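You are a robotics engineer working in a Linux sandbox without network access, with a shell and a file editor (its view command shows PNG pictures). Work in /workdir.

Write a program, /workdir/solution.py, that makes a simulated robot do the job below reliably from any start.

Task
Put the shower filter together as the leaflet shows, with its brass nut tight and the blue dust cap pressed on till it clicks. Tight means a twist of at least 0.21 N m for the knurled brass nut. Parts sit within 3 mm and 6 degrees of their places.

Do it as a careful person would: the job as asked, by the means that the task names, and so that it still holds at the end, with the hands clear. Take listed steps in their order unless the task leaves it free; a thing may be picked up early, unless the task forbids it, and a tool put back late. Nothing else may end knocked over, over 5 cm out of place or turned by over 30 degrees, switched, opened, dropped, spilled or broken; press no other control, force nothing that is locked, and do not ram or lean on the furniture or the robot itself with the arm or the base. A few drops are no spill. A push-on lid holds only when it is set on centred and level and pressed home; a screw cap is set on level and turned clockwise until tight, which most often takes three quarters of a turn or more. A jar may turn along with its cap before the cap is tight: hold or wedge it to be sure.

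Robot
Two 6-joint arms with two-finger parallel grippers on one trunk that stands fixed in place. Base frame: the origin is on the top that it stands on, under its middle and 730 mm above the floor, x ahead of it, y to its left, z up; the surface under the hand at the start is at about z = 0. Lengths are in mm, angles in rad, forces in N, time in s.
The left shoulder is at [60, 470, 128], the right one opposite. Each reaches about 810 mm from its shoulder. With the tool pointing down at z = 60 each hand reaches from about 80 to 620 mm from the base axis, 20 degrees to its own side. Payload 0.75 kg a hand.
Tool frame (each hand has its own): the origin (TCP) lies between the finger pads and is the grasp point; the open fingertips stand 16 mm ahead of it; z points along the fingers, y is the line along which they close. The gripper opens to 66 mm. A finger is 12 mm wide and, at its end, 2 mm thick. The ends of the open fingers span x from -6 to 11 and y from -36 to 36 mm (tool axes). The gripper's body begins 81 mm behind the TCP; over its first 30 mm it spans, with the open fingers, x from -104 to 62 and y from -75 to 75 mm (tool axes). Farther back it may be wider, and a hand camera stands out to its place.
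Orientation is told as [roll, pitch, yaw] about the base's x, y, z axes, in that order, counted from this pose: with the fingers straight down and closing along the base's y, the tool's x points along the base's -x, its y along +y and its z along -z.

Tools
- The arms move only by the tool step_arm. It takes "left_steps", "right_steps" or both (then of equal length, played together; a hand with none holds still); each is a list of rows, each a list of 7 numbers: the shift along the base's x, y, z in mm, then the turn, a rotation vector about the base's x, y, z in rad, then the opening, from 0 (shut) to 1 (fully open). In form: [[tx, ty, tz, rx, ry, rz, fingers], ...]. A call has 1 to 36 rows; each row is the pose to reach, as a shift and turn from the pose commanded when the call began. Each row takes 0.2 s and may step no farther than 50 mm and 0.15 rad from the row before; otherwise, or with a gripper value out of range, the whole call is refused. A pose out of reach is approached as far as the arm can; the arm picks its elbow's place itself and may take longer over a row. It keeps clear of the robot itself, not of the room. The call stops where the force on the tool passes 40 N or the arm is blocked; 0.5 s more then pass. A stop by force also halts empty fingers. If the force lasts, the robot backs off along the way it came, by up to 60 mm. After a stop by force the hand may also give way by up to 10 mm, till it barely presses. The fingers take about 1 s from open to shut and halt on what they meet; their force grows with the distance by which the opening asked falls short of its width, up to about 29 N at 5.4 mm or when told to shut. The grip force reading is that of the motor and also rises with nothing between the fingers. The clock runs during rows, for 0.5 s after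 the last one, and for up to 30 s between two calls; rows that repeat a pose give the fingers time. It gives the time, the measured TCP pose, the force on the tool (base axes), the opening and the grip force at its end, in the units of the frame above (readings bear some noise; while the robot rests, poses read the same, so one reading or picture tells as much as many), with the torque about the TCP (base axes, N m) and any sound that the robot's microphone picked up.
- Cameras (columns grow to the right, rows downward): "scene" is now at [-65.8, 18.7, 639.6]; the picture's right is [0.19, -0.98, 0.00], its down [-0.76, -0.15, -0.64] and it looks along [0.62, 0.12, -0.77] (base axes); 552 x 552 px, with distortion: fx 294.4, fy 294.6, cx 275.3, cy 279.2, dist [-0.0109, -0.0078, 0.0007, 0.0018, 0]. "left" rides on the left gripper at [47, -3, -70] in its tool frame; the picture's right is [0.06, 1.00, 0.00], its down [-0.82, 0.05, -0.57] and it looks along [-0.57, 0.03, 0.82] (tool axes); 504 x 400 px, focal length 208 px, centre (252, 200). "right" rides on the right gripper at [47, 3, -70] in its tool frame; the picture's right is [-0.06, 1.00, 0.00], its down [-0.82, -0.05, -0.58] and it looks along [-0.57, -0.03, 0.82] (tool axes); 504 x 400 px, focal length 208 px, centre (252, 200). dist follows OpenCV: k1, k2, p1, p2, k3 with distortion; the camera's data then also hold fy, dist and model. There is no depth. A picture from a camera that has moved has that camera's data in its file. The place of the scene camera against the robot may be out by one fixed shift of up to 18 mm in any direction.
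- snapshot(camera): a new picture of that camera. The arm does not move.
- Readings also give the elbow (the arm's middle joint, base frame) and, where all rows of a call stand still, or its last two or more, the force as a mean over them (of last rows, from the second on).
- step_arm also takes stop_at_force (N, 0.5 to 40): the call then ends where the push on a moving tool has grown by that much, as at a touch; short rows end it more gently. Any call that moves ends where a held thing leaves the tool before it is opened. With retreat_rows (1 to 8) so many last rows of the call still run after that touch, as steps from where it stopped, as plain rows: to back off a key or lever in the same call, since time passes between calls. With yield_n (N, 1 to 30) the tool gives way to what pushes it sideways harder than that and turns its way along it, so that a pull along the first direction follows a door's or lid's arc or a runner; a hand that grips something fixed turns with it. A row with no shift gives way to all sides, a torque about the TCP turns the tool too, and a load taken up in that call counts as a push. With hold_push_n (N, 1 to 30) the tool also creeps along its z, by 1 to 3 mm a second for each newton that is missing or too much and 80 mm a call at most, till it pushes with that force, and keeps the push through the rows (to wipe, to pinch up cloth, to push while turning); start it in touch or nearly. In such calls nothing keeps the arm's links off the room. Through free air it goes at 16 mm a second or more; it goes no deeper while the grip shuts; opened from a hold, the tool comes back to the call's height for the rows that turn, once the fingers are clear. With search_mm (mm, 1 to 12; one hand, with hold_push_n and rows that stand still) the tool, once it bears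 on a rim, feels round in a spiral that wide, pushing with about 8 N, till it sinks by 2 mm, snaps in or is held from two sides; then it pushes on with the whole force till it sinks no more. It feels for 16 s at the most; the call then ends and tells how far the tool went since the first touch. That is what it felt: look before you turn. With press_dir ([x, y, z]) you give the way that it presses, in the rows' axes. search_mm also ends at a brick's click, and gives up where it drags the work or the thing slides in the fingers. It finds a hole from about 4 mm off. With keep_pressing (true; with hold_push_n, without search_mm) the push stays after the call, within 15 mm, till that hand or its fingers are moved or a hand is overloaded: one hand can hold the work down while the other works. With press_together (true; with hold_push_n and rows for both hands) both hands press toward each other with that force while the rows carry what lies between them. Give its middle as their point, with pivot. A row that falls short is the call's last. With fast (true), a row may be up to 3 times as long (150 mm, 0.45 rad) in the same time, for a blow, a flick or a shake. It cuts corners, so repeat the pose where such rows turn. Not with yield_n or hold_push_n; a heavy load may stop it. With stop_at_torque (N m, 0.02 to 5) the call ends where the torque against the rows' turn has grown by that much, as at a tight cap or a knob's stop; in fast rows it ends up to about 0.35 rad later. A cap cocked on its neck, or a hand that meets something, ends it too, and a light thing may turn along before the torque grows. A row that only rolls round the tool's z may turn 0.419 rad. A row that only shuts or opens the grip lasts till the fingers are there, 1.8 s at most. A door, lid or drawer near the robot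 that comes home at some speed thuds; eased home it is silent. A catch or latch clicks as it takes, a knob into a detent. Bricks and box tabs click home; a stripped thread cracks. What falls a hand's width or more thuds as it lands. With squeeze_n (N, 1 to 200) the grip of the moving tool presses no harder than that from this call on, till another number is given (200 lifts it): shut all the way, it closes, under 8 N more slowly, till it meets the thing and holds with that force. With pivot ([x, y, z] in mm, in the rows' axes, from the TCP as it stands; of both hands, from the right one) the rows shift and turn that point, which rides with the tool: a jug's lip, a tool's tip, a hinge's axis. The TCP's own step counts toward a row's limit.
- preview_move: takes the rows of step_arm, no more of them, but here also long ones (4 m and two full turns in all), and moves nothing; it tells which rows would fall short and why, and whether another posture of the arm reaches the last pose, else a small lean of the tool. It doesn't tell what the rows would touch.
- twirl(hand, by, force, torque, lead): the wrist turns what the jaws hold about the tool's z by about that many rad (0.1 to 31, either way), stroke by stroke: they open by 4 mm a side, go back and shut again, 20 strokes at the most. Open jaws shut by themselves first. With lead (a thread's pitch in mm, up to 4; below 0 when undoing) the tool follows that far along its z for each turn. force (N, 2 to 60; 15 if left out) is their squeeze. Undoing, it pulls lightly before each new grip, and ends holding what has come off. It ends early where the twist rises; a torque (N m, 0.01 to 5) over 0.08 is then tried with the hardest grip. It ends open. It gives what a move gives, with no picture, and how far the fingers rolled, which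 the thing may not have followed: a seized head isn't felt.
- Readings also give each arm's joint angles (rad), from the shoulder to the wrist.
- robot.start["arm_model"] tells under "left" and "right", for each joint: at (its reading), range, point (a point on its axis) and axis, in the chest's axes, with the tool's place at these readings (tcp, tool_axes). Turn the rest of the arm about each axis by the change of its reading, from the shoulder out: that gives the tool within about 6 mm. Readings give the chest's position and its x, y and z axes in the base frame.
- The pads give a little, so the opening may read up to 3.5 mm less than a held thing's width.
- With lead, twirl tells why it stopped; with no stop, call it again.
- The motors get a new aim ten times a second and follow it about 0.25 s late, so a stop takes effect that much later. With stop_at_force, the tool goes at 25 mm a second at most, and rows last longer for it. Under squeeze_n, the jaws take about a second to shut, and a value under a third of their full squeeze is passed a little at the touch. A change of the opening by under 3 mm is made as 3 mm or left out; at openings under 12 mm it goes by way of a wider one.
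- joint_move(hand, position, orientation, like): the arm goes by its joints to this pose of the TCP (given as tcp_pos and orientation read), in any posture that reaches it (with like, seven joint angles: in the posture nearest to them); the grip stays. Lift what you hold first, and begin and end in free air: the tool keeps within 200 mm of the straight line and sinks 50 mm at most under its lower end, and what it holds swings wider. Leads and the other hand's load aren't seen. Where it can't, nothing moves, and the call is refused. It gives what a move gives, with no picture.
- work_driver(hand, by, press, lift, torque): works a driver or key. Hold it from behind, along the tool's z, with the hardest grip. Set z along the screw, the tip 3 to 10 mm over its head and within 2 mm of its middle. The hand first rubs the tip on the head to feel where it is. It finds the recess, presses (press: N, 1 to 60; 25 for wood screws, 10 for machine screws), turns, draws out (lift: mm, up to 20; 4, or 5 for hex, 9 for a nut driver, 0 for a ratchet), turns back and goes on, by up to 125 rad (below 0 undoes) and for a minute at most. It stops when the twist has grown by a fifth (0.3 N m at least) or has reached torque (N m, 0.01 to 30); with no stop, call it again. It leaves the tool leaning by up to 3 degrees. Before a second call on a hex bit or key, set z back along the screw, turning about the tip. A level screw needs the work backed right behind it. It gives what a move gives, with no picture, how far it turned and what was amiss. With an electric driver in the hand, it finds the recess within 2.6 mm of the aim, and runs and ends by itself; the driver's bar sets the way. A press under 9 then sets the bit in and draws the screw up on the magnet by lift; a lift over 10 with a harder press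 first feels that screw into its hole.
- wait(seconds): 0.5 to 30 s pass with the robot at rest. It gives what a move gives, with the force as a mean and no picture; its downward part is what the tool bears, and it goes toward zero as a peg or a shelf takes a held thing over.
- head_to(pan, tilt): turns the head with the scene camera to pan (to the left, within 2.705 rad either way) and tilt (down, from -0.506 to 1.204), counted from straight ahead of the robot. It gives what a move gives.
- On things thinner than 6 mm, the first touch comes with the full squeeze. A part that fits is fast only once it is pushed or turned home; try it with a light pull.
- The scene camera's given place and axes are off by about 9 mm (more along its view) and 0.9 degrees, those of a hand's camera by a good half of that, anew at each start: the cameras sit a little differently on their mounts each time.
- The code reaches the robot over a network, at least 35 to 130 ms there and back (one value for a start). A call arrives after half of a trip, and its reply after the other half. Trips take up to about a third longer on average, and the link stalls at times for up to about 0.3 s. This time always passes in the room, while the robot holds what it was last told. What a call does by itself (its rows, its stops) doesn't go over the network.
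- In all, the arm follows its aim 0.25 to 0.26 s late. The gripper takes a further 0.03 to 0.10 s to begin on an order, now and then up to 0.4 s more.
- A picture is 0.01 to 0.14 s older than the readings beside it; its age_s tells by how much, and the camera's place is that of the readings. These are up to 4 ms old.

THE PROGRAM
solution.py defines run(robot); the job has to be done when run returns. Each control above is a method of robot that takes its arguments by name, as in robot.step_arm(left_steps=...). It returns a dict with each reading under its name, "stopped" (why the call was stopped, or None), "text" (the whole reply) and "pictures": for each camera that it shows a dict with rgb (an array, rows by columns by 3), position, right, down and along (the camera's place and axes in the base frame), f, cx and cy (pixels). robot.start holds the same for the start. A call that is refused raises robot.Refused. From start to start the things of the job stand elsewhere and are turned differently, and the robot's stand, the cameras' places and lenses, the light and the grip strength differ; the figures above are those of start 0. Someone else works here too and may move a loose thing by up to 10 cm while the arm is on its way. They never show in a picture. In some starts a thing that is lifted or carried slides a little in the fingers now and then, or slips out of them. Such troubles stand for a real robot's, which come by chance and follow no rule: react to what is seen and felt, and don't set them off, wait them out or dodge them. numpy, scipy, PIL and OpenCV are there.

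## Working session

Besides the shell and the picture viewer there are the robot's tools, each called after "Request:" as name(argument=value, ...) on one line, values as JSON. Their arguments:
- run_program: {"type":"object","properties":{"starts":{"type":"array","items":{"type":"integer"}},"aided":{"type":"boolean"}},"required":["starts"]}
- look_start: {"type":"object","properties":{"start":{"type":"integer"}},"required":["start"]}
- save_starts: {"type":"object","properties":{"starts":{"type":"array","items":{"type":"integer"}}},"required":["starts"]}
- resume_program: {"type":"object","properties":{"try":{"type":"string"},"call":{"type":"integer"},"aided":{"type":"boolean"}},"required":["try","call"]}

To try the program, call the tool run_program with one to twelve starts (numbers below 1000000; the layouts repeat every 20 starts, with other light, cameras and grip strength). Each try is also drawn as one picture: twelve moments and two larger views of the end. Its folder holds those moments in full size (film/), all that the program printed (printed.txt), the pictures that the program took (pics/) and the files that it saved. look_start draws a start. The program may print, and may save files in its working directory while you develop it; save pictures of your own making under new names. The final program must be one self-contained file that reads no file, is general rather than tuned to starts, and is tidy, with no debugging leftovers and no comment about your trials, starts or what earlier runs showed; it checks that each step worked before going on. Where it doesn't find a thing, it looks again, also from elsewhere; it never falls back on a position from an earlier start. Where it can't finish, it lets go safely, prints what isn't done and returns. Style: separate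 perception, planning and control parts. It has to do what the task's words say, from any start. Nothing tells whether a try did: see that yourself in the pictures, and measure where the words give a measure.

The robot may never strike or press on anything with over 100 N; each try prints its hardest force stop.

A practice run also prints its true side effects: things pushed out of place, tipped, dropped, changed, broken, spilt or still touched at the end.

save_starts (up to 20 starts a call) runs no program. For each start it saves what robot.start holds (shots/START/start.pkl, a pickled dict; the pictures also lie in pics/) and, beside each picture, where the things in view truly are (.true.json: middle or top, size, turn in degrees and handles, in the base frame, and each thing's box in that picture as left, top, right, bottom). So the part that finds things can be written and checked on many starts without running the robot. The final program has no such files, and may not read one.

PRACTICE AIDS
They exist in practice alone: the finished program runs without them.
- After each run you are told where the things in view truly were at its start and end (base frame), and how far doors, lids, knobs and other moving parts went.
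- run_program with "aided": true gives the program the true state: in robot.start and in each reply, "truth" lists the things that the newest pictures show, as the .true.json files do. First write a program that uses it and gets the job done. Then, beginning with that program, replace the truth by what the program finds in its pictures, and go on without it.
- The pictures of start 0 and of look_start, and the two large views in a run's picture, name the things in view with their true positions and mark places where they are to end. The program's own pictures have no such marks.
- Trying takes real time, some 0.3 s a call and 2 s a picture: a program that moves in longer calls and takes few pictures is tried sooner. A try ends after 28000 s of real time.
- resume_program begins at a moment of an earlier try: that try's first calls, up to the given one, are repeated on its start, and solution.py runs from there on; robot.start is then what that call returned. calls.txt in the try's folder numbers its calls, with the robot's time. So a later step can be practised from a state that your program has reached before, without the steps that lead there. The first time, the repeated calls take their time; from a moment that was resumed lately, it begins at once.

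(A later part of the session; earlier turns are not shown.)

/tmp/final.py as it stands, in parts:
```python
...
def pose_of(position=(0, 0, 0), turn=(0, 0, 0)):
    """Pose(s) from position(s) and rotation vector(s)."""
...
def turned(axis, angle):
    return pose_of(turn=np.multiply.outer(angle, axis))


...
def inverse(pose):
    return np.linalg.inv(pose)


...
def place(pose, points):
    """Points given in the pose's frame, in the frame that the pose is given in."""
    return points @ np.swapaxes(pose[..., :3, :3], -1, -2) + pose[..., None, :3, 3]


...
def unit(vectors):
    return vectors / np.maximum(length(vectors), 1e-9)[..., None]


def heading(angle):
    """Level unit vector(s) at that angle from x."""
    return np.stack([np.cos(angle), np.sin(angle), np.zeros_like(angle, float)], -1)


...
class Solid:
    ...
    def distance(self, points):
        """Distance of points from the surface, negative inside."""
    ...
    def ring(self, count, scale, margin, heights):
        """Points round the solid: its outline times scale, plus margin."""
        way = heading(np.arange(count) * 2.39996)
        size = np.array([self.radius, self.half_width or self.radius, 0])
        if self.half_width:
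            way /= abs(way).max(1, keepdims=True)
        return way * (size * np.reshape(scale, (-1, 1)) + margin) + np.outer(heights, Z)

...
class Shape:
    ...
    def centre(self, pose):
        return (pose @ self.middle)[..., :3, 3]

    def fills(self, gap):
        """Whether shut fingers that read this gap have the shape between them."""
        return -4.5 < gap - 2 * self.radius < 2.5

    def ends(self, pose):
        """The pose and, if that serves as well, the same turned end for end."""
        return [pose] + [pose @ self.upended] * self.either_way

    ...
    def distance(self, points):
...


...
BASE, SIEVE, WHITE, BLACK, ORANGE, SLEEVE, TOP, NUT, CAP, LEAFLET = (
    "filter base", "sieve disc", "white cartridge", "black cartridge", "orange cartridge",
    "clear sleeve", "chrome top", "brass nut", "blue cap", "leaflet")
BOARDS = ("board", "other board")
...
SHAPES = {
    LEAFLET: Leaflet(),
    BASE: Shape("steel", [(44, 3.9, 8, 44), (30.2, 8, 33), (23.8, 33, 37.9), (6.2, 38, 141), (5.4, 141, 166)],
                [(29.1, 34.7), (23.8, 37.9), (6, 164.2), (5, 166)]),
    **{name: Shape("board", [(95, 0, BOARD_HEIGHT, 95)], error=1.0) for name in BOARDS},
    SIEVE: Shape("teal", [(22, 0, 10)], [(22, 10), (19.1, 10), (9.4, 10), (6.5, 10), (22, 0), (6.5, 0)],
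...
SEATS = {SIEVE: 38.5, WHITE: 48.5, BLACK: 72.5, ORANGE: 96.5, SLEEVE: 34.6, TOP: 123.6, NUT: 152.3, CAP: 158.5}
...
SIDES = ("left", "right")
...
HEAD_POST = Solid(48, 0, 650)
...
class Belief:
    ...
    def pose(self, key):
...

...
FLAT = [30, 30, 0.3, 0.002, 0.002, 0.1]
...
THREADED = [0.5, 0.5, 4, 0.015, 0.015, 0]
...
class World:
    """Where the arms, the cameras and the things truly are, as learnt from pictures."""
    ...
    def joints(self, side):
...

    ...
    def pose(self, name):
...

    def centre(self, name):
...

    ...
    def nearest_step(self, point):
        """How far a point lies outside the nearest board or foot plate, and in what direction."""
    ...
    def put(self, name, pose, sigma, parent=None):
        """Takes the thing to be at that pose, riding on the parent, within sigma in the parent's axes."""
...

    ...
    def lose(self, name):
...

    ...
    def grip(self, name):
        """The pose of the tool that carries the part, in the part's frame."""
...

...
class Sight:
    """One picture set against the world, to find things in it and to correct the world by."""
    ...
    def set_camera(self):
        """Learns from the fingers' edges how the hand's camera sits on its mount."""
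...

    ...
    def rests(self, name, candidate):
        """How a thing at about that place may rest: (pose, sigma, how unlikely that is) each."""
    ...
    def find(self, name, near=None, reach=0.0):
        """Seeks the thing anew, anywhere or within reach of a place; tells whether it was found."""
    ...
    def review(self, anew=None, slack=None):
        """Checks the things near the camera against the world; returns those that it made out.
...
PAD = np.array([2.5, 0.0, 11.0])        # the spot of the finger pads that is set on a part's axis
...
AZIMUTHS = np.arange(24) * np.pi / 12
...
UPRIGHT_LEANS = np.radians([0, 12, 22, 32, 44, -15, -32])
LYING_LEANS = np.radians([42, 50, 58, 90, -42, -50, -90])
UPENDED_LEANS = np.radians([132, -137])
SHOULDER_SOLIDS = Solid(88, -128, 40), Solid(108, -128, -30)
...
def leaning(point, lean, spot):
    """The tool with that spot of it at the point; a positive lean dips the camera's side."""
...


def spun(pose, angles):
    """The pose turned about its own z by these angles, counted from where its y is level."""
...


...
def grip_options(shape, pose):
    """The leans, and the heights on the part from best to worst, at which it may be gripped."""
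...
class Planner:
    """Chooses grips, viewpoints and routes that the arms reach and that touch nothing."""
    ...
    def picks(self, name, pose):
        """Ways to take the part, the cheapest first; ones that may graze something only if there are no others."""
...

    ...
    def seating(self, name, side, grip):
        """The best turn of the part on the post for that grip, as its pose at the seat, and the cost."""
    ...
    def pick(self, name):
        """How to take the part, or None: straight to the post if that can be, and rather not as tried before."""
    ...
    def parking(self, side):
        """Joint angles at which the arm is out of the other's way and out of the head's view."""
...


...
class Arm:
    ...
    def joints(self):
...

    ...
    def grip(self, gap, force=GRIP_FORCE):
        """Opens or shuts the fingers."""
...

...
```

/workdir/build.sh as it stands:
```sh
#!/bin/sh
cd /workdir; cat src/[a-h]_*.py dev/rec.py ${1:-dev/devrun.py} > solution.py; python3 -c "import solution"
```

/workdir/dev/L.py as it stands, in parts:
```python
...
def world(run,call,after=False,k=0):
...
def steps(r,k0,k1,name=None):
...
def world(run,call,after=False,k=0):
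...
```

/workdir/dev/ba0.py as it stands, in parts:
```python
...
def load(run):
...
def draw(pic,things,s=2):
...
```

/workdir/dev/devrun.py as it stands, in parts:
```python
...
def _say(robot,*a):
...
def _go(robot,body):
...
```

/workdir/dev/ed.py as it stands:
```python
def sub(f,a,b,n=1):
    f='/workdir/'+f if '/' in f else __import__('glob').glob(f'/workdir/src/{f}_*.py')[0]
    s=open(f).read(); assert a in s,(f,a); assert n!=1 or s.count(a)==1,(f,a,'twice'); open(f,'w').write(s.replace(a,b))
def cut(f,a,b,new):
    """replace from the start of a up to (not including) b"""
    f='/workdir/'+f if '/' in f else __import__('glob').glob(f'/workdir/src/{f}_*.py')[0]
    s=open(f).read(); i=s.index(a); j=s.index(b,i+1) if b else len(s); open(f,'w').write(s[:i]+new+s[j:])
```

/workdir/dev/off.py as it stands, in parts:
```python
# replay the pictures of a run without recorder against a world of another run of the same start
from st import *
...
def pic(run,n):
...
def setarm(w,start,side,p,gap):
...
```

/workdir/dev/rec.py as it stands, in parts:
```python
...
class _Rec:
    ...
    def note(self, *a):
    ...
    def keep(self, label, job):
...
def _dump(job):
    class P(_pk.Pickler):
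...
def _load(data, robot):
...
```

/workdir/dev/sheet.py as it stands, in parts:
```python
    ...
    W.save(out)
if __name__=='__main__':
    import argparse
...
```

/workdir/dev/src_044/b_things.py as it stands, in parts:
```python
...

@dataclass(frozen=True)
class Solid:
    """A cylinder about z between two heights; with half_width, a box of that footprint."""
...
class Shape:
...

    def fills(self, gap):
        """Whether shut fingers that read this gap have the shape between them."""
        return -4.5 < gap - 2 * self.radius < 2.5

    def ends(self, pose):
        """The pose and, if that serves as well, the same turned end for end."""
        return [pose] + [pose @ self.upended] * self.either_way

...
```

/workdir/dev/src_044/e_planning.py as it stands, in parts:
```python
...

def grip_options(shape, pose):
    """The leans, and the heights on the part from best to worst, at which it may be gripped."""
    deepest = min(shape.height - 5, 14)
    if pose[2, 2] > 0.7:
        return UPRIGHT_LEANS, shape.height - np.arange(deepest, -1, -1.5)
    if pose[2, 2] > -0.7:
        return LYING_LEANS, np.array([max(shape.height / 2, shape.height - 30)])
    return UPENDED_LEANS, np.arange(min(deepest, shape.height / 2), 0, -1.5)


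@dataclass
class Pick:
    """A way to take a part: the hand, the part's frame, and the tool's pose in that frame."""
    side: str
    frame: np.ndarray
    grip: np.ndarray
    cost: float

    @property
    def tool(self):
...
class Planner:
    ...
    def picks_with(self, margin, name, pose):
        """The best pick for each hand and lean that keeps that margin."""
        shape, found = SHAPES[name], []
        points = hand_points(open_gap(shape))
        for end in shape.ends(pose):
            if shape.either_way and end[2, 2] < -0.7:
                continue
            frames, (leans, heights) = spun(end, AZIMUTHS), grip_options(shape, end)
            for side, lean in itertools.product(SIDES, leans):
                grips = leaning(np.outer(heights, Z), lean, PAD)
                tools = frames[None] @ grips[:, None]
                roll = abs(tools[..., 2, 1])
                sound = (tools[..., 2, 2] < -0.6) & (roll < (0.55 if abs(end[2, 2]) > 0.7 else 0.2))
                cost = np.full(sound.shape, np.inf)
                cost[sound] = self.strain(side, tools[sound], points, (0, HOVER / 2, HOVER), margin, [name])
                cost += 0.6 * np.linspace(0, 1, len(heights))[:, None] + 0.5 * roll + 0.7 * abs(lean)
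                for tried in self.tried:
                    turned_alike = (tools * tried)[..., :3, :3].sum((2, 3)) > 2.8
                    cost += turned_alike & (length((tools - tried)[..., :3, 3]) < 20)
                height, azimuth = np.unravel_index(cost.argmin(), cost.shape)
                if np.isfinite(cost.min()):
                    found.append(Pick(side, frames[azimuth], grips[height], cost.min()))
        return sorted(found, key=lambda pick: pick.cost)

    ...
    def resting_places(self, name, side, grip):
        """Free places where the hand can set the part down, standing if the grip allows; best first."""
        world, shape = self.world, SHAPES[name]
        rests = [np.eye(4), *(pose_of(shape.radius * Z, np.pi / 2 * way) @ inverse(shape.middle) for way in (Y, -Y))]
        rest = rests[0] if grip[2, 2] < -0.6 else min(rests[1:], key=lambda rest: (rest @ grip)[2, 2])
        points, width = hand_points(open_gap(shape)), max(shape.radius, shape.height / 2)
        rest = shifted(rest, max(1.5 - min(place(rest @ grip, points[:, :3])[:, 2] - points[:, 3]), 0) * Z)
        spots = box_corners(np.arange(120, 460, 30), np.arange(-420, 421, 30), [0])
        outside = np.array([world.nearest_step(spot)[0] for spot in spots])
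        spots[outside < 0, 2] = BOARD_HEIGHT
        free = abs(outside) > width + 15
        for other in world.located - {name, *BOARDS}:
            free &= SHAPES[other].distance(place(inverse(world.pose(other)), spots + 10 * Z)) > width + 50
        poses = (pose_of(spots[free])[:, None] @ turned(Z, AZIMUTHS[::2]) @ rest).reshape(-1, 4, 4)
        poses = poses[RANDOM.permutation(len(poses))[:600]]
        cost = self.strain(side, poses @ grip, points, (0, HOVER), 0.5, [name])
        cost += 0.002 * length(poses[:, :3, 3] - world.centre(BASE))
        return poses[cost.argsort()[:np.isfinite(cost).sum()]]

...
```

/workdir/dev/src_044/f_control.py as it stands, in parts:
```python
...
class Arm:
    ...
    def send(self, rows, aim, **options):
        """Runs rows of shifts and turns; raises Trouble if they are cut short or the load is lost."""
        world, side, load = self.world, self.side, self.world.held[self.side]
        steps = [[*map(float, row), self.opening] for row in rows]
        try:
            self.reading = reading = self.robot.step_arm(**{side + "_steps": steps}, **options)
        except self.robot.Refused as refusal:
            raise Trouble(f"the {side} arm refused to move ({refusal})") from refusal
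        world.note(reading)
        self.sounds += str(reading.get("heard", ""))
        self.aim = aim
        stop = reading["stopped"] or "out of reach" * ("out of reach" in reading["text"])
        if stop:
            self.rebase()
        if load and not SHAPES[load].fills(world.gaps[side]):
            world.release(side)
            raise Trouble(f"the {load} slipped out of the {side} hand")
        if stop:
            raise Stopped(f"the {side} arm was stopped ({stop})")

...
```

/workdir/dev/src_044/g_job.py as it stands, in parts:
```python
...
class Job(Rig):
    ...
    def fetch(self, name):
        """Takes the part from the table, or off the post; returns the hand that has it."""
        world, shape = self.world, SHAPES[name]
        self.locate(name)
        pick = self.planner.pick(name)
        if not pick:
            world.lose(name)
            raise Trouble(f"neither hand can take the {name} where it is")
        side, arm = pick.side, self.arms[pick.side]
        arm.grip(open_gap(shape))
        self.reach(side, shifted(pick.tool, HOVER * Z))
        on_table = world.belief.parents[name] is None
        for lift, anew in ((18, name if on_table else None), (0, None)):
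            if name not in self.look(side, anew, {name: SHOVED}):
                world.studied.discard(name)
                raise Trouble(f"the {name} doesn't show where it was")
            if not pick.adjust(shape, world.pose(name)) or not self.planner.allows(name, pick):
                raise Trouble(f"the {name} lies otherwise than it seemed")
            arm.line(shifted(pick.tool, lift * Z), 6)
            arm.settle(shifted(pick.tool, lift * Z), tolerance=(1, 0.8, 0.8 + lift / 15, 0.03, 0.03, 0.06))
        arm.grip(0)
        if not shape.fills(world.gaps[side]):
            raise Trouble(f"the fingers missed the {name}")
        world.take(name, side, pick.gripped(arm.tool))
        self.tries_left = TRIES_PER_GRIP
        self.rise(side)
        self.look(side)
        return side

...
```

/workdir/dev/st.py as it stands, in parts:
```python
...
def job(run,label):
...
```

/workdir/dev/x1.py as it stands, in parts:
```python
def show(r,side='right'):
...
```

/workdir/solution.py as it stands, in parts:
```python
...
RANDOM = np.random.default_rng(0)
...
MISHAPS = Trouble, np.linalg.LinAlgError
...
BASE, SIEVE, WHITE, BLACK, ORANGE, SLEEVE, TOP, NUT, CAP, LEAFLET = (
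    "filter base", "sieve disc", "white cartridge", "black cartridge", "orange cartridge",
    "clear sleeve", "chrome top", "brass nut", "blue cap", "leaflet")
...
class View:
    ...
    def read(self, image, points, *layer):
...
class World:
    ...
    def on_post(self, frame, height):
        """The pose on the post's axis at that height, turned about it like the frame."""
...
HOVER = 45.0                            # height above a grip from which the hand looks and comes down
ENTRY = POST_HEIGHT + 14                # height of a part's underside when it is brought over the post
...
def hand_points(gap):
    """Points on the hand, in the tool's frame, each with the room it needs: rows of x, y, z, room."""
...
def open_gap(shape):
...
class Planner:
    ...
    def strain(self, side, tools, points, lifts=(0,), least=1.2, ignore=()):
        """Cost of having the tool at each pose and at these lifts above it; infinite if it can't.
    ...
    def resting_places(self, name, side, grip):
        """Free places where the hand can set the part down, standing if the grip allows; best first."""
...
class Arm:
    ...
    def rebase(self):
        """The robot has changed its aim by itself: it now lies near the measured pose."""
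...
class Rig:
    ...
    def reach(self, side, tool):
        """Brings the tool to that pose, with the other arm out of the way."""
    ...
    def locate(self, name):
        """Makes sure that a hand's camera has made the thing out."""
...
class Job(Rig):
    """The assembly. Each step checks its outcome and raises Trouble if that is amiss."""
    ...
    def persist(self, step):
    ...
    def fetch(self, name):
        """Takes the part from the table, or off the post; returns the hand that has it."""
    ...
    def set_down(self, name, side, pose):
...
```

```bash
cd /workdir; cat > dev/w5006.py <<'E'
from off import *
run='046_start5006'
class R: start=pickle.load(open('/workdir/shots/5006/start.pkl','rb'))
def build():
    w=World(R); P=Planner(w)
    for s in SIDES:
        Sight(w,s,R.start['pictures'][s]).set_camera()
        w.belief.joints[s,'joints']=P.parking(s)
    s=Sight(w,'scene',pic(run,'005_scene'))
    for n in SHAPES: s.find(n)
    def look(n,gap=66,**k):
        side=n.split('_')[1]; p=pic(run,n); setarm(w,R.start,side,p,gap); r=Sight(w,side,p).review(**k); return r
    for n in ['008_left','010_left','013_left','016_left']: look(n)
    w.belief.joints['left','joints']=P.parking('left')
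    for n in ['021_right','024_right','027_right']: look(n)
    for n in (SIEVE,WHITE,BLACK,ORANGE):
        w.put(n,w.pose(BASE)@pose_of(SEATS[n]*Z),THREADED,BASE); w.stack.append(n); w.studied.add(n)
    look('200_right'); look('205_right',anew=SLEEVE); look('208_right')
    w.lose(SLEEVE); w.belief.joints['right','joints']=P.parking('right')
    print(Sight(w,'scene',pic(run,'219_scene')).find(SLEEVE), w.centre(SLEEVE), w.pose(SLEEVE)[:3,2])
    print(look('221_right',anew=SLEEVE))
    return w
if __name__=='__main__':
    w=build(); P=Planner(w)
    for n in w.located: print(n,w.centre(n),w.pose(n)[:3,2])
    open('/tmp/w5006.pkl','wb').write(S._dump(w))
    print([(p.side,p.cost) for p in P.picks(SLEEVE,w.pose(SLEEVE))], P.pick(SLEEVE))
    show([draw(Sight(w,'right',pic(run,'221_right')),2)],1)
E
dev/py w5006.py
```

```text
True [ 432.83 -194.12   31.63] [ 1.   -0.   -0.01]
{'clear sleeve', 'leaflet'}
chrome top [ 285.85 -167.36   18.6 ] [-0.01  0.    1.  ]
other board [ 270.11 -259.45    3.93] [0. 0. 1.]
filter base [265.82  53.96   5.71] [-0.  0.  1.]
white cartridge [265.61  54.    60.21] [-0.  0.  1.]
clear sleeve [ 433.7  -194.37   27.96] [ 1.   -0.01 -0.  ]
orange cartridge [265.66  53.91 108.88] [-0.01  0.01  1.  ]
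board [238.05 310.33   4.  ] [-0.  0.  1.]
leaflet [484.74  43.86 132.  ] [-0.89  0.    0.45]
blue cap [ 115.15 -249.79    6.58] [-0.01 -0.04  1.  ]
black cartridge [265.52  54.01  84.21] [-0.  0.  1.]
brass nut [ 209.51 -195.15   13.  ] [-0.02 -0.02  1.  ]
sieve disc [265.67  53.99  43.26] [-0.  0.  1.]
[] None
```

View /tmp/s.png

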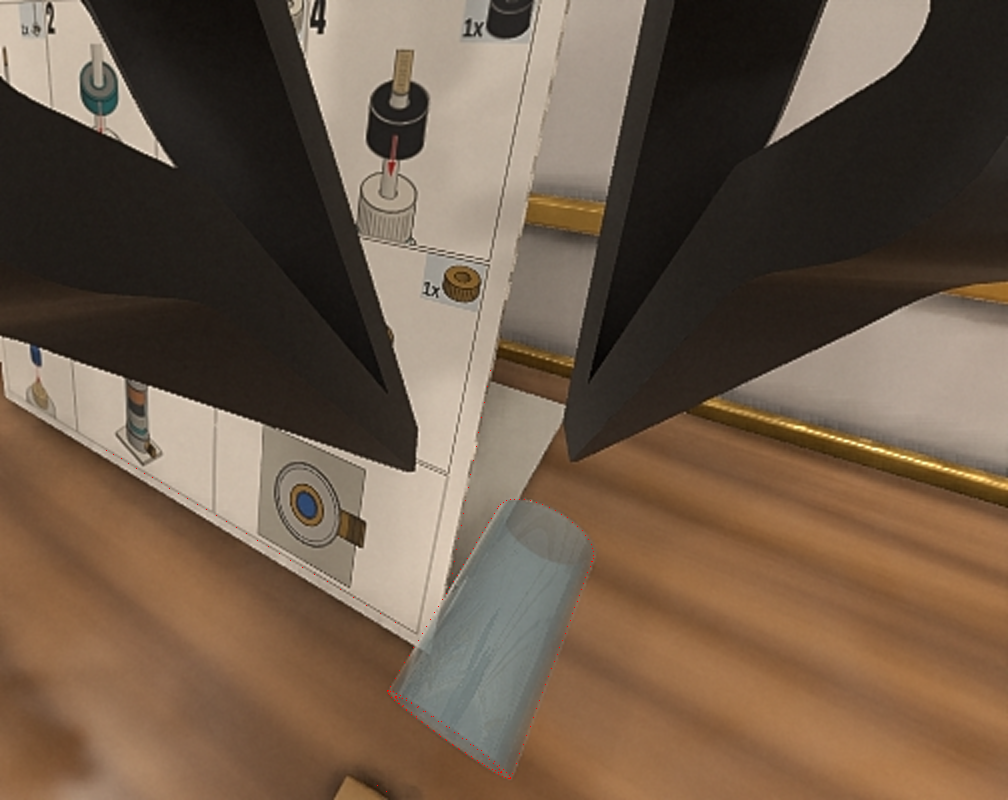

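```bash
cd /workdir; for s in 5001 5004 5017; do echo == $s; grep -n -v -E "(step_arm|snapshot|head_to)$" runs/046_start$s/calls.txt | head; tail -32 runs/046_start$s/calls.txt | awk '{printf "%s:%s:%s ",$1,$2,substr($4,1,2)}'; echo; cat runs/046_start$s/printed.txt; done; echo; cat dev/drops.py; echo ----; cat dev/droprun.py; echo; grep -h "slipped" runs/*/trace.txt | sed 's/.*TROUBLE//' | sort | uniq -c; grep -l "neither hand" runs/*/trace.txt
```

```text
== 5001
622:1224.7:sn 623:1225.9:sn 624:1228.4:st 625:1229.6:st 626:1231.3:st 627:1231.4:sn 628:1234.1:st 629:1241.9:st 630:1247.9:st 631:1247.9:sn 632:1251.2:st 633:1253.4:st 634:1254.8:st 635:1256.1:st 636:1257.7:st 637:1259.1:st 638:1260.5:st 639:1261.8:st 640:1263.2:st 641:1265.2:st 642:1268.1:st 643:1271.1:st 644:1274.1:st 645:1277.0:st 646:1279.0:st 647:1280.1:st 648:1281.5:st 649:1283.2:st 650:1286.2:st 651:1286.2:sn 652:1287.5:sn 653:1294.1:st 
The nut is tight: it bore a twist of 0.40 N m.
The cap has clicked home.
== 5004
543:1151.6:st 544:1153.0:st 545:1154.4:st 546:1156.1:st 547:1159.1:st 548:1162.1:st 549:1165.2:st 550:1168.2:st 551:1171.2:st 552:1172.1:st 553:1173.3:st 554:1175.0:st 555:1176.6:st 556:1180.1:st 557:1180.4:sn 558:1183.2:st 559:1187.7:st 560:1187.8:sn 561:1191.0:st 562:1193.4:st 563:1194.8:st 564:1196.5:st 565:1199.5:st 566:1202.5:st 567:1205.5:st 568:1208.5:st 569:1210.6:st 570:1212.2:st 571:1213.7:st 572:1217.3:st 573:1217.5:sn 574:1224.4:st 
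The nut is tight: it bore a twist of 0.41 N m.
The cap has clicked home.
== 5017
602:1239.6:st 603:1241.0:st 604:1242.4:st 605:1242.5:sn 606:1243.7:sn 607:1247.0:st 608:1247.1:sn 609:1247.9:sn 610:1249.7:st 611:1251.4:st 612:1251.6:sn 613:1254.3:st 614:1262.3:st 615:1266.2:st 616:1266.3:sn 617:1269.2:st 618:1271.7:st 619:1273.1:st 620:1274.9:st 621:1277.8:st 622:1281.0:st 623:1284.0:st 624:1287.0:st 625:1290.0:st 626:1290.9:st 627:1292.1:st 628:1293.5:st 629:1295.2:st 630:1298.7:st 631:1298.7:sn 632:1299.8:sn 633:1306.7:st 
The nut is tight: it bore a twist of 0.34 N m.
The cap has clicked home.

# planner coverage for parts that come to rest anywhere
from st import *
import glob
rng=np.random.default_rng(int(sys.argv[1]))
KEY={SIEVE:'sieve',WHITE:'white',ORANGE:'orange',SLEEVE:'sleeve',TOP:'top',NUT:'nut',CAP:'cap'}
RUNS=['025_start26','025_start28','025_start29','025_start31','025_start33','025_start35']
def sample(w,name,how):
    sh=SHAPES[name]
    while True:
        spot=np.array([rng.uniform(60,500),rng.uniform(-350,450),0]) if rng.random()<.6 else w.pose(BASE)[:3,3]*[1,1,0]+rng.uniform(50,130)*heading(rng.uniform(0,7))
        out=w.nearest_step(spot)[0]
        if -5<out<(sh.radius if how!='lying' else max(sh.radius*.7,0)): continue
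        rest={'standing':np.eye(4),'upended':pose_of(sh.height*Z,np.pi*X),'lying':pose_of(sh.radius*Z,np.pi/2*X)@inverse(sh.middle)}[how]
        pose=pose_of(spot+8*Z*(out<0),rng.uniform(0,7)*Z)@rest
        P=part_points(sh,pose)[:,:3]
        d=min([SHAPES[o].distance(place(inverse(w.pose(o)),P)).min() for o in w.located-{name}]+[HEAD_POST.distance(P).min()]+[s.distance(place(inverse(p),P)).min() for p in w.shoulders.values() for s in SHOULDER_SOLIDS])
        if d>-.7: return pose
out=[]
for name,how in eval(sys.argv[3]):
    t=time.time();res=[]
    for n in range(int(sys.argv[2])):
        run=RUNS[n%len(RUNS)];st=pickle.load(open(f'/workdir/runs/{run}/states.pkl','rb'))
        j=job(run,next(l for l in st if l.startswith('mount_'+KEY[name])));w,p=j.world,j.planner
        pose=sample(w,name,how);w.put(name,pose,FLAT);w.studied.add(name)
        k=p.pick(name)
        if k: r='direct' if np.isfinite(p.seating(name,k.side,k.grip)[1]) else 'relay'
        else: r='nopick' if not p.picks(name,pose) else 'noway'
        res.append(r);out.append((run,name,how,pose,r))
        if r[:2]=='no':
            c=SHAPES[name].centre(pose);near=min((SHAPES[o].distance(place(inverse(w.pose(o)),c))[0],o) for o in w.located-{name,*BOARDS})
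            print('   ',r,run,c.round(),'near',near[1],round(near[0]))
    print(name,how,{r:res.count(r) for r in set(res)},round(time.time()-t),'s',flush=True)
pickle.dump(out,open(f'/tmp/drops{sys.argv[1]}.pkl','wb'))
----

np.set_printoptions(precision=1, suppress=True, linewidth=200)
import functools as _ft, traceback as _tb, time as _tm
_LINES=[];_T=[];_M=[]
def _say(robot,*a):
    _LINES.append(f"[{robot.calls}] "+' '.join(str(x) for x in a))
def _instrument(robot):
    init=Trouble.__init__
    def tinit(self,*a):
        init(self,*a); _say(robot,'TROUBLE',*a); _T.append(f'{robot.calls}:'+(str(a[0])[4:64] if a[0] not in _M else '"')); _M[:]=a
    Trouble.__init__=tinit
    def logged(name):
        f=getattr(Sight,name)
        def g(self,*a,**k):
            if getattr(self,'_in',0): return f(self,*a,**k)
            before=_zl.compress(_dump(self.world),1); self._in=1
            try: r=f(self,*a,**k)
            finally: self._in=0
            robot.sights.setdefault(robot.calls,[]).append((self.camera,name,a,k,r,before,_zl.compress(_dump(self.world),1)))
            return r
        setattr(Sight,name,g)
    for name in ('review','find','find_on_post'): logged(name)
    def wrap(cls,name,after=None,keep=False):
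        f=getattr(cls,name)
        def g(self,*a,**k):
            if keep: robot.keep(f"{name}_{'_'.join(str(x).split()[-1 if x in (NUT,CAP,TOP,SLEEVE) else 0] for x in a if isinstance(x,str))}_{robot.calls}",self)
            _say(robot,'>',name,*[x for x in a if isinstance(x,(str,float))])
            r=f(self,*a,**k)
            if after: _say(robot,'  ',name,*after(self,r,*a))
            return r
        g.__name__=name; g.__qualname__=f.__qualname__
        setattr(cls,name,g)
    D=np.array([1,1,1,57.3,57.3,57.3])
    wrap(Job,'mount',keep=True); wrap(Job,'tighten',keep=True); wrap(Job,'press_cap',keep=True)
    wrap(Job,'fetch',lambda j,r,n:(r,j.world.gaps[r],'lean',round(np.degrees(np.arccos(-j.world.grip(n)[2,2]))),'grip',j.world.grip(n)[:3,3]))
    wrap(Job,'thread',keep=True); wrap(Job,'set_down'); wrap(Job,'align',lambda j,r,n,e,f,h,g:(len(e),g[:2],motion_between(j.world.on_post(f,h),j.world.pose(n))*D)); wrap(Job,'enter',lambda j,r,n,*a:(j.world.from_post(n),)); wrap(Job,'hold_base'); wrap(Rig,'study',lambda j,r,*a:(r,))
    wrap(Job,'seated',lambda j,r,n,s:(n,r,j.world.from_post(n)-SEATS[n]*Z))
    wrap(Job,'pull_nut',lambda j,r,s:(r,))
    wrap(Job,'grip_nut',lambda j,r,s,a:(a,round(r,1),j.world.gaps[s],j.arms[s].reading[s+'_grasp_force']))
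    wrap(Planner,'release_height',lambda p,r,n,*a:(round(r-SEATS[n]),))
    roll=Arm.roll
    def rl(self,*a,**k):
        try: roll(self,*a,**k)
        finally:
            if not self.opening: _LINES[-1]+=f' {self.twist:.2f}'+'!'*bool(self.reading['stopped'])
    Arm.roll=rl
    loosen=World.loosen
    def lo(self,name,sigma):
        if sigma is SHOVED or sigma is SLID: _say(robot,'   slack',name)
        loosen(self,name,sigma)
    World.loosen=lo
    press=Arm.press
    def pr(self,force,keep=False):
        press(self,force,keep); _say(robot,'   press',force,self.reading[self.side+'_force'],self.sounds)
    Arm.press=pr
_run=run
def _go(robot,body):
    _instrument(robot); t=_tm.process_time()
    try: body()
    except Exception:
        _LINES.append(_tb.format_exc()); print(_tb.format_exc()[-600:])
    finally:
        last=[r for n,k,r in robot.log if r and 'time' in r][-1]
        print(*_T,'cpu',round(_tm.process_time()-t))
        open('trace.txt','w').write('\n'.join(_LINES)); robot.save()
def run(robot):
    robot=_Rec(robot)
    _go(robot,lambda:_run(robot))

# practice only: lets parts go on purpose in mid-carry
_DROP_P=0.5
_inst0=_instrument
def _instrument(robot):
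    _inst0(robot)
    rng=np.random.default_rng(int(abs(sum(robot.start['left_tcp_pos']))*10+robot.start['pictures']['scene']['f']*100)); done=set(); travel=Arm.travel
    def tr(self,waypoints):
        name=self.world.held[self.side]
        if name and name not in done:
            done.add(name)
            if rng.random()<_DROP_P:
                follow=self.follow
                def part(path):
                    del self.follow
                    n=int(rng.uniform(.15,.95)*len(path))+1
                    self.play([q+self.lag.lead(q) for q in path[:n]])
                    _say(robot,'DROP',name,self.world.centre(name))
                    self.opening=min(1,(self.world.gaps[self.side]+9)/66)
                    self.robot.step_arm(**{self.side+'_steps':[[0,0,0,0,0,0,self.opening]]*2})
                    self.opening=0.0
                    self.send(np.zeros((3,6)),self.aim)
                self.follow=part
        return travel(self,waypoints)
    Arm.travel=tr

     12  the black cartridge slipped out of the left hand
      6  the blue cap slipped out of the right hand
      2  the brass nut slipped out of the left hand
      4  the brass nut slipped out of the right hand
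      3  the chrome top slipped out of the left hand
      7  the chrome top slipped out of the right hand
      1  the clear sleeve slipped out of the left hand
      7  the clear sleeve slipped out of the right hand
     13  the orange cartridge slipped out of the left hand
      6  the sieve disc slipped out of the left hand
      4  the white cartridge slipped out of the left hand
      1  the white cartridge slipped out of the right hand
runs/022_start1/trace.txt
runs/025_start20/trace.txt
runs/025_start30/trace.txt
runs/025_start34/trace.txt
runs/027_start20/trace.txt
runs/027_start25/trace.txt
runs/029_start13/trace.txt
runs/029_start6/trace.txt
runs/031_start48/trace.txt
runs/031_start49/trace.txt
```

```bash
cd /workdir; for d in runs/04[45]_*; do echo $d $(grep "press [0-9]" $d/trace.txt | tail -n +2 | sed 's/.*press //; s/\[.*, \([-0-9.]*\)\].*/\1/' | tr '\n' '|') $(grep -c "arm was stopped.*force" $d/trace.txt); done
```

```text
runs/044_start2022 12 19.5|17 25.0|22 28.7|26 35.4| 0
runs/044_start3001 12 18.8|17 24.8| 0
runs/044_start3003 12 19.3|17 23.2|22 29.2| 0
runs/044_start3004 12 19.2| 0
runs/044_start3006 12 14.4| 0
runs/044_start3007 12 16.5| 0
runs/044_start3009 12 17.7|17 23.8|22 29.7| 0
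runs/044_start3010 12 16.7|17 21.7|22 28.6| 0
runs/044_start3012 12 16.7| 0
runs/044_start3014 12 18.7|17 24.1|22 25.7| 0
runs/044_start3015 12 18.5|17 23.8|22 28.8|26 34.3|30 37.6|12 19.7|17 24.4|22 30.1|26 33.4| 1
runs/044_start3017 12 19.8| 0
runs/045_start4000 12 15.9|17 22.8|22 27.0|26 33.3| 0
runs/045_start4002 12 18.0| 0
runs/045_start4005 12 17.0|17 22.8|22 27.8| 0
runs/045_start4007 12 17.4|17 23.1|22 26.3| 0
runs/045_start4008 12 18.1|17 24.2|22 29.1| 0
runs/045_start4009 12 18.8|17 24.9|22 30.0| 0
runs/045_start4011 12 16.8|17 23.3| 0
runs/045_start4013 12 15.9|17 21.3|22 29.2| 0
runs/045_start4016 12 16.7|17 23.0|22 29.5| 0
runs/045_start4017 12 17.5|17 22.0|22 30.2| 0
runs/045_start4018 12 19.3|17 23.8| 0
runs/045_start4019 12 20.3|17 24.5| 0
```

```bash
cd /workdir; nproc; cat > dev/rolls.py <<'E'
# planner coverage for parts that roll until they meet something
from st import *
import glob
rng=np.random.default_rng(int(sys.argv[1]))
KEY={SIEVE:'sieve',WHITE:'white',BLACK:'black',ORANGE:'orange',SLEEVE:'sleeve',TOP:'top',NUT:'nut',CAP:'cap'}
RUNS=sorted(d.split('/')[-1] for d in glob.glob('/workdir/runs/04[45]_*'))
def gap(w,name,pose):
    sh=SHAPES[name]
    P=place(pose,np.concatenate([sh.solids[0].ring(60,1,0,np.full(60,z)) for z in np.linspace(0,sh.height,8)]))
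    return min([(SHAPES[o].distance(place(inverse(w.pose(o)),P)).min()+.8*(o in BOARDS),o) for o in w.located-{name}]+[(HEAD_POST.distance(P).min(),'post')]+[(s.distance(place(inverse(p),P)).min()+10,'shoulder') for p in w.shoulders.values() for s in SHOULDER_SOLIDS])
def sample(w,name):
    sh=SHAPES[name]
    while True:
        u=rng.uniform(0,.85); spot=((1-u)*w.centre(name)+u*w.centre(BASE))*[1,1,0]+np.r_[rng.normal(0,35,2),0]
        turn=rng.uniform(0,2*np.pi); way=heading(turn+np.pi/2); z=8*(w.nearest_step(spot)[0]<0)
        at=lambda s,z: pose_of(s+z*Z,turn*Z)@pose_of(sh.radius*Z,np.pi/2*Y)@inverse(sh.middle)
        if gap(w,name,at(spot,z))[0]<0: continue
        hit='free'
        for _ in range(int(rng.exponential(200)/2)):
            s2=spot+2*way
            if z and gap(w,name,at(s2,0))[0]>0: z=0
            g=gap(w,name,at(s2,z))
            if g[0]<0: hit=g[1]; break
            spot=s2
        if 0<spot[0]<620 and abs(spot[1])<620: return at(spot,z),hit
def state(run,name):
    st=pickle.load(open(f'/workdir/runs/{run}/states.pkl','rb'))
    return job(run,next(l for l in st if l.startswith('mount_'+KEY[name])))
def verdict(j,name,pose):
    w,p=j.world,j.planner; p.tried=[]
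    w.put(name,pose,FLAT);w.studied.add(name)
    k=p.pick(name)
    if k: return 'direct' if np.isfinite(p.seating(name,k.side,k.grip)[1]) else 'relay'
    return 'nopick' if not p.picks(name,pose) else 'noway'
if __name__=='__main__':
    out=[]
    for name in eval(sys.argv[3]):
        t=time.time();res=[]
        for n in range(int(sys.argv[2])):
            run=RUNS[n%len(RUNS)]; j=state(run,name)
            if name not in j.world.located: continue
            pose,hit=sample(j.world,name); r=verdict(j,name,pose)
            res.append((hit,r));out.append((run,name,pose,hit,r))
        print(name,round(time.time()-t),'s',sorted((k,res.count(k)) for k in set(res)),flush=True)
    pickle.dump(out,open(f'/tmp/rolls{sys.argv[1]}.pkl','wb'))
E
(dev/py rolls.py 1 96 "[SLEEVE]" & dev/py rolls.py 2 96 "[ORANGE]" & dev/py rolls.py 3 96 "[CAP]" & wait)
```

```text
2
blue cap 120 s [(('board', 'direct'), 4), (('board', 'nopick'), 15), (('filter base', 'direct'), 2), (('filter base', 'nopick'), 2), (('free', 'direct'), 45), (('free', 'nopick'), 6), (('free', 'relay'), 13), (('leaflet', 'nopick'), 2), (('other board', 'nopick'), 5), (('post', 'nopick'), 1), (('shoulder', 'nopick'), 1)]
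clear sleeve 132 s [(('blue cap', 'direct'), 2), (('board', 'direct'), 6), (('brass nut', 'direct'), 6), (('chrome top', 'direct'), 9), (('filter base', 'direct'), 8), (('filter base', 'relay'), 2), (('free', 'direct'), 50), (('free', 'relay'), 2), (('leaflet', 'direct'), 4), (('leaflet', 'nopick'), 2), (('post', 'nopick'), 4), (('shoulder', 'nopick'), 1)]
orange cartridge 141 s [(('board', 'direct'), 4), (('board', 'relay'), 1), (('clear sleeve', 'nopick'), 1), (('filter base', 'direct'), 9), (('filter base', 'nopick'), 2), (('free', 'direct'), 35), (('free', 'nopick'), 2), (('free', 'relay'), 3), (('leaflet', 'nopick'), 16), (('other board', 'direct'), 21), (('other board', 'relay'), 1), (('shoulder', 'nopick'), 1)]
```

```bash
cd /workdir; cat > dev/e47.py <<'E'
from ed import *
cut('b','    def fills(self, gap):','    def ends(', '''    def fills(self, gap, grip=np.eye(4)):
        """Whether shut fingers that read this gap have the shape between them, across or end to end."""
        return -4.5 < gap - (self.height if abs(grip[2, 1]) > 0.7 else 2 * self.radius) < 2.5

''')
cut('e','def grip_options(','@dataclass\nclass Pick','''def grip_options(shape, pose):
    """Kinds of grip on the part, each as the tool's poses in its frame, from best to worst, and a cost.

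    A short part that lies on its side can also be taken by its ends, which frees it from a wall.
    """
    deepest, half, by_ends = min(shape.height - 5, 14), shape.height / 2, []
    if pose[2, 2] > 0.7:
        leans, heights = UPRIGHT_LEANS, shape.height - np.arange(deepest, -1, -1.5)
    elif pose[2, 2] > -0.7:
        leans, heights = LYING_LEANS, shape.height - np.arange(min(half, 30), min(half, 9) - 1, -7)
        if half < shape.radius:
            by_ends = shape.middle @ turned(X, [[np.pi / 2], [-np.pi / 2]]) @ leaning((shape.radius - 6.5) * Z, 0, PAD)
    else:
        leans, heights = UPENDED_LEANS, np.arange(min(deepest, half), 0, -1.5)
    return [*((leaning(np.outer(heights, Z), lean, PAD), 0.7 * abs(lean)) for lean in leans),
            *((grips, 1.2) for grips in by_ends)]


''')
sub('e','''        """The best pick for each hand and lean that keeps that margin."""''','''        """The best pick for each hand and kind of grip that keeps that margin."""''')
sub('e','''            frames, (leans, heights) = spun(end, AZIMUTHS), grip_options(shape, end)
            for side, lean in itertools.product(SIDES, leans):
                grips = leaning(np.outer(heights, Z), lean, PAD)
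''','''            frames = spun(end, AZIMUTHS)
            for side, (grips, awkward) in itertools.product(SIDES, grip_options(shape, end)):
''')
sub('e','len(heights))[:, None] + 0.5 * roll + 0.7 * abs(lean)','len(grips))[:, None] + 0.5 * roll + awkward')
sub('e','''                height, azimuth = np.unravel_index(cost.argmin(), cost.shape)''','''                rank, azimuth = np.unravel_index(cost.argmin(), cost.shape)''')
sub('e','grips[height], cost.min()','grips[rank], cost.min()')
sub('e','''        rests = [np.eye(4), *(pose_of(shape.radius * Z, np.pi / 2 * way) @ inverse(shape.middle) for way in (Y, -Y))]
        rest = rests[0] if grip[2, 2] < -0.6 else min(rests[1:], key=lambda rest: (rest @ grip)[2, 2])
''','''        lying = pose_of(shape.radius * Z, np.pi / 2 * unit(np.cross(Z, grip[:3, 2]))) @ inverse(shape.middle)
        rest = np.eye(4) if grip[2, 2] < -0.6 else lying
''')
sub('f','not SHAPES[load].fills(world.gaps[side]):','not SHAPES[load].fills(world.gaps[side], world.grip(load)):')
sub('g','if not shape.fills(world.gaps[side]):','if not shape.fills(world.gaps[side], pick.grip):')
E
dev/py e47.py; ./build.sh; cat > dev/rolls2.py <<'E'
import sys; sys.argv[1:1]=['0']
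from rolls import *
for f in sys.argv[2:]:
    res=[];t=time.time()
    for run,name,pose,hit,r in pickle.load(open(f'/tmp/rolls{f}.pkl','rb')):
        j=state(run,name); v=verdict(j,name,pose); res.append((r,v))
        if v[:2]=='no': print('  ',run,name,hit,v,SHAPES[name].centre(pose).round(),pose[:2,2])
    print(name,round(time.time()-t),'s',sorted((k,res.count(k)) for k in set(res)),flush=True)
E
dev/py w5006.py | tail -1; (dev/py rolls2.py 1 & dev/py rolls2.py 2 3 & wait)
```

```text
       [ 0.  ,  0.  ,  0.  ,  1.  ]]), cost=np.float64(1.1806111395318672))
   045_start4008 clear sleeve post nopick [ 76. -27.  28.] [-0.  1.]
   045_start4008 clear sleeve post nopick [ 80. -56.  28.] [0.96 0.26]
   044_start3017 clear sleeve leaflet nopick [ 491. -102.   28.] [ 0.01 -1.  ]
   045_start4008 clear sleeve post nopick [ 56. -60.  28.] [0.92 0.38]
clear sleeve 65 s [(('direct', 'direct'), 85), (('nopick', 'direct'), 3), (('nopick', 'nopick'), 4), (('relay', 'relay'), 4)]
   044_start3007 orange cartridge leaflet nopick [547. 141.  22.] [-0.43 -0.9 ]
   044_start3009 orange cartridge leaflet nopick [408. -52.  22.] [-0.83 -0.55]
   044_start3017 orange cartridge shoulder nopick [180. 448.  22.] [0.81 0.58]
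   045_start4008 orange cartridge clear sleeve nopick [103. -78.  22.] [-1.    0.03]
orange cartridge 86 s [(('direct', 'direct'), 68), (('direct', 'relay'), 1), (('nopick', 'nopick'), 4), (('nopick', 'relay'), 18), (('relay', 'relay'), 5)]
   044_start3015 blue cap shoulder nopick [  60. -359.   10.] [-0.92  0.39]
   045_start4009 blue cap leaflet nopick [415. -25.  10.] [ 0.32 -0.95]
   045_start4011 blue cap post nopick [33. 46. 10.] [0.37 0.93]
   044_start3007 blue cap filter base nopick [ 317. -135.   10.] [-0.08  1.  ]
   044_start3009 blue cap leaflet nopick [409. -42.  10.] [ 0.29 -0.96]
blue cap 66 s [(('direct', 'direct'), 50), (('direct', 'relay'), 1), (('nopick', 'nopick'), 5), (('nopick', 'relay'), 27), (('relay', 'relay'), 13)]
```

```bash
cd /workdir; for f in fliprun resume; do echo == $f; sed -n '/^def run(robot)/,$p' dev/$f.py; done; wc -l dev/resume.py; head -30 dev/resume.py | cut -c1-200; sed -n 176,183p runs/046_start5006/calls.txt
```

```text
== fliprun
def run(robot):
    robot=_Rec(robot)
    _go(robot,lambda:_run(robot))

_TN={SIEVE:'sieve disc',TOP:'chrome filter top',NUT:'knurled brass nut',CAP:'blue dust cap'}
_RES=[];_LEFT={}
class _Flip(Job):
    def thread(job,name,side,frame):
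        robot,w,rng=job.robot,job.world,RANDOM
        job.reach(side,w.on_post(frame,ENTRY)@w.grip(name)); job.look(side)
        t=[t['tilt'] for n,k,r in robot.log[-2:] if r and n!='note' for t in r.get('truth',[]) if t['name']==_TN[name]]
        _RES.append(f"{name.split()[-1][:3]}{_LEFT.get(name,'')}>{t[-1] if t else '?'}"); _say(robot,'RESULT',_RES[-1])
        pl=job.planner; grip=w.grip(name)
        spots=pl.resting_places(name,side,grip)[:,:3,3]
        spots=spots[(spots[:,0]>200)&(spots[:,0]<400)&(abs(spots[:,1])<380)]
        tools=np.array([pose_of(s+rng.uniform(60,110)*Z)@turned(Z,rng.uniform(0,6.3))@turned(Y,rng.choice([-1,1])*rng.uniform(1.1,2.2))@grip for s in spots[rng.integers(len(spots),size=400)]])
        cost=pl.strain(side,tools,pl.hand(side,66),(0,40),8)+3*(1-np.clip(-(tools@inverse(grip))[:,2,2]+.7,0,1))
        job.reach(side,tools[cost.argmin()])
        _say(robot,'DROP',name,w.centre(name)); w.release(side); job.arms[side].grip(open_gap(SHAPES[name])); job.rise(side)
        job.robot.wait(seconds=1)
    def seated(job,*a): return True
    def fetch(job,name):
        w=job.world; side=Job.fetch(job,name)
        _LEFT[name]=_LEFT.get(name,'')+'/%d'%np.degrees(np.arccos((w.tool(side)@inverse(w.grip(name)))[2,2])); return side
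def _flips(robot):
    job=_Flip(robot); job.persist(job.survey); dead=set()
    try:
      for name in [NUT,SIEVE,CAP,NUT,SIEVE,TOP]*2+[NUT,SIEVE,CAP]:
        if name in dead: continue
        _LEFT.pop(name,None)
        try: job.persist(partial(job.mount,name))
        except MISHAPS: dead.add(name); _RES.append(name.split()[-1][:3]+'DEAD'); job.persist(job.stand_clear)
    finally: print(*_RES)
def run(robot):
    robot=_Rec(robot)
    _go(robot,lambda:_flips(robot))
== resume
def run(robot):
    robot=_Rec(robot);robot.calls={calls}
    def body():
        job=_load(_zl.decompress(_b64.b64decode(_STATE)),robot)
        {sys.argv[3] if len(sys.argv)>3 else 'job.run(); job.persist(job.stand_clear)'}
    _go(robot,body)
'''
open('/workdir/solution.py','w').write(s);print('resume',run,'call',calls)
17 dev/resume.py
# usage: resume.py run label -> builds solution.py that loads the state and goes on with the job's steps
import sys,pickle,base64,zlib,glob
run,label=sys.argv[1:3]
st=pickle.load(open(f'/workdir/runs/{run}/states.pkl','rb'))
if label not in st: print(list(st));sys.exit()
calls,data=st[label]
s=''.join(open(f).read() for f in sorted(glob.glob('/workdir/src/[a-h]_*.py')))+open('/workdir/dev/rec.py').read()+open('/workdir/dev/devrun.py').read()
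s+=f'''
_STATE={base64.b64encode(zlib.compress(data))!r}
def run(robot):
    robot=_Rec(robot);robot.calls={calls}
    def body():
        job=_load(_zl.decompress(_b64.b64decode(_STATE)),robot)
        {sys.argv[3] if len(sys.argv)>3 else 'job.run(); job.persist(job.stand_clear)'}
    _go(robot,body)
'''
open('/workdir/solution.py','w').write(s);print('resume',run,'call',calls)
176 407.5 s step_arm
177 409.6 s step_arm
178 409.7 s snapshot
179 413.6 s step_arm
180 415.5 s step_arm
181 420.5 s step_arm
182 421.7 s head_to
183 421.8 s snapshot
```

```bash
cd /workdir; cat > dev/res5006.py <<'E'
from w5006 import *
import base64,glob
class Rb(S._Rec):
    def __init__(s): s.start=R.start
w=build(); w.lose(SLEEVE); rb=Rb(); j=Job(rb); w.robot=rb
j.world=w; j.planner.world=w
for a in j.arms.values(): a.world=w
w.at_post|=set(w.stack); j.steps=j.steps[5:]; print([t for t,_ in j.steps])
s=''.join(open(f).read() for f in sorted(glob.glob('/workdir/src/[a-h]_*.py')))+open('/workdir/dev/rec.py').read()+open('/workdir/dev/devrun.py').read()
j.steps=[]
s+=f'''
_STATE={base64.b64encode(zlib.compress(S._dump(j)))!r}
def run(robot):
    robot=_Rec(robot);robot.calls=181
    def body():
        job=_load(_zl.decompress(_b64.b64decode(_STATE)),robot)
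        job.world.note(robot.start)
        for s,a in job.arms.items(): a.rebase(); a.reading=robot.start
        job.persist(partial(job.mount,SLEEVE)); job.persist(job.stand_clear); print('stack',job.world.stack)
    _go(robot,body)
'''
open('/workdir/solution.py','w').write(s)
E
cp dev/devrun.py dev/layrun.py; cat >> dev/layrun.py <<'E'

# practice only: lays parts on their sides against the leaflet or a board's edge, then lets the job recover them
_options=grip_options
def _only(keep):
    globals()['grip_options']=lambda shape,pose:[o for o in _options(shape,pose) if keep(o)]
def _lay(job,name):
    w,pl,robot,sh=job.world,job.planner,job.robot,SHAPES[name]
    job.locate(name)
    _only(lambda o:abs(o[1]-0.7*np.radians(44))<1e-6); direct=pl.direct; pl.direct=lambda n,p:next(iter(pl.picks(n,p)),None)
    try:
        if w.pose(name)[2,2]>.7:
            side=job.fetch(name); g=w.grip(name); g2=g.copy(); g2[2,2]=-.59
            lying=pose_of(sh.radius*Z,np.pi/2*unit(np.cross(Z,g[:3,2])))@inverse(sh.middle)
            spots=np.unique(pl.resting_places(name,side,g)[:,:3,3].round(),axis=0); spots[:,2]=8*(spots[:,2]>7)
            spots=spots[(abs(spots[:,1])<330)&(spots[:,0]<380)]
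            poses=(pose_of(spots)[:,None]@turned(Z,AZIMUTHS)@lying).reshape(-1,4,4)
            cost=pl.strain(side,poses@g,hand_points(open_gap(sh)),(0,HOVER),0.3,[name])
            job.set_down(name,side,poses[cost.argmin()])
        _only(lambda o:o[1]==1.2); job.locate(name); side=job.fetch(name)
    finally: globals()['grip_options']=_options; del pl.direct
    g=w.grip(name); lying=pose_of(sh.radius*Z,np.pi/2*unit(np.cross(Z,g[:3,2])))@inverse(sh.middle); poses=[]
    for wall in [LEAFLET] if sh.radius>15 else w.located&set(BOARDS):
        P=w.pose(wall)
        if wall==LEAFLET:
            foot=place(P,np.array([-148.5,0,0.]))[0]*[1,1,0]; out=unit(P[:3,2]*[1,1,0]); edges=[(foot+out*(0.62*sh.radius+12),out,170)]
        else: edges=[((P[:3,3]+o*(95+sh.radius+1))*[1,1,0],o,70) for o in heading(np.arange(4)*np.pi/2)@P[:3,:3].T]
        for mid,out,half in edges:
            along=np.cross(Z,out)
            for t in np.linspace(-half,half,9):
                for sg in (1,-1):
                    a=np.arctan2(*(sg*along)[1::-1])-np.arctan2(*lying[1::-1,2])
                    for spin in (0,.3,-.3,.6,-.6): poses.append(pose_of(mid+t*along,a*Z)@lying@turned(Z,spin))
    poses=np.array(poses); cost=pl.strain(side,poses@g,np.r_[hand_points(open_gap(sh))],(0,HOVER),0.5,[name])+RANDOM.uniform(0,.3,len(poses))
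    for o in w.located-{name,LEAFLET,*BOARDS}: cost+=9*(SHAPES[o].distance(place(inverse(w.pose(o)),sh.centre(poses)))<sh.radius+25)
    _say(robot,'LAY',name,cost.min(),sh.centre(poses[cost.argmin()]))
    job.set_down(name,side,poses[cost.argmin()] if cost.min()<9 else pl.resting_places(name,side,g)[0])
    pl.tried=[]; w.lose(name); _say(robot,'LAID',name)
class _Lay(Job):
    def thread(job,name,side,frame):
        if name!=CAP: return Job.thread(job,name,side,frame)
        job.reach(side,job.world.on_post(frame,ENTRY)@job.world.grip(name)); job.look(side)
        Job.thread(job,name,side,frame)
def _lays(robot):
    job=Job(robot); job.persist(job.survey); res=[]
    for name in (SIEVE,WHITE,BLACK,CAP):
        if name!=SIEVE:
            try: _lay(job,name); res.append('laid')
            except MISHAPS as t: res.append(f'not laid ({t})'); job.persist(job.stand_clear)
        job.persist(partial(job.mount,name)); res.append(name+' on')
    job.persist(job.stand_clear); print(*res,sep='; ')
def run(robot):
    robot=_Rec(robot)
    _go(robot,lambda:_lays(robot))
E
dev/py res5006.py | tail -1
```

```text
['put the clear sleeve on', 'put the chrome top on', 'put the brass nut on', 'tighten the nut', 'let go of the nut', 'press the cap on']
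```

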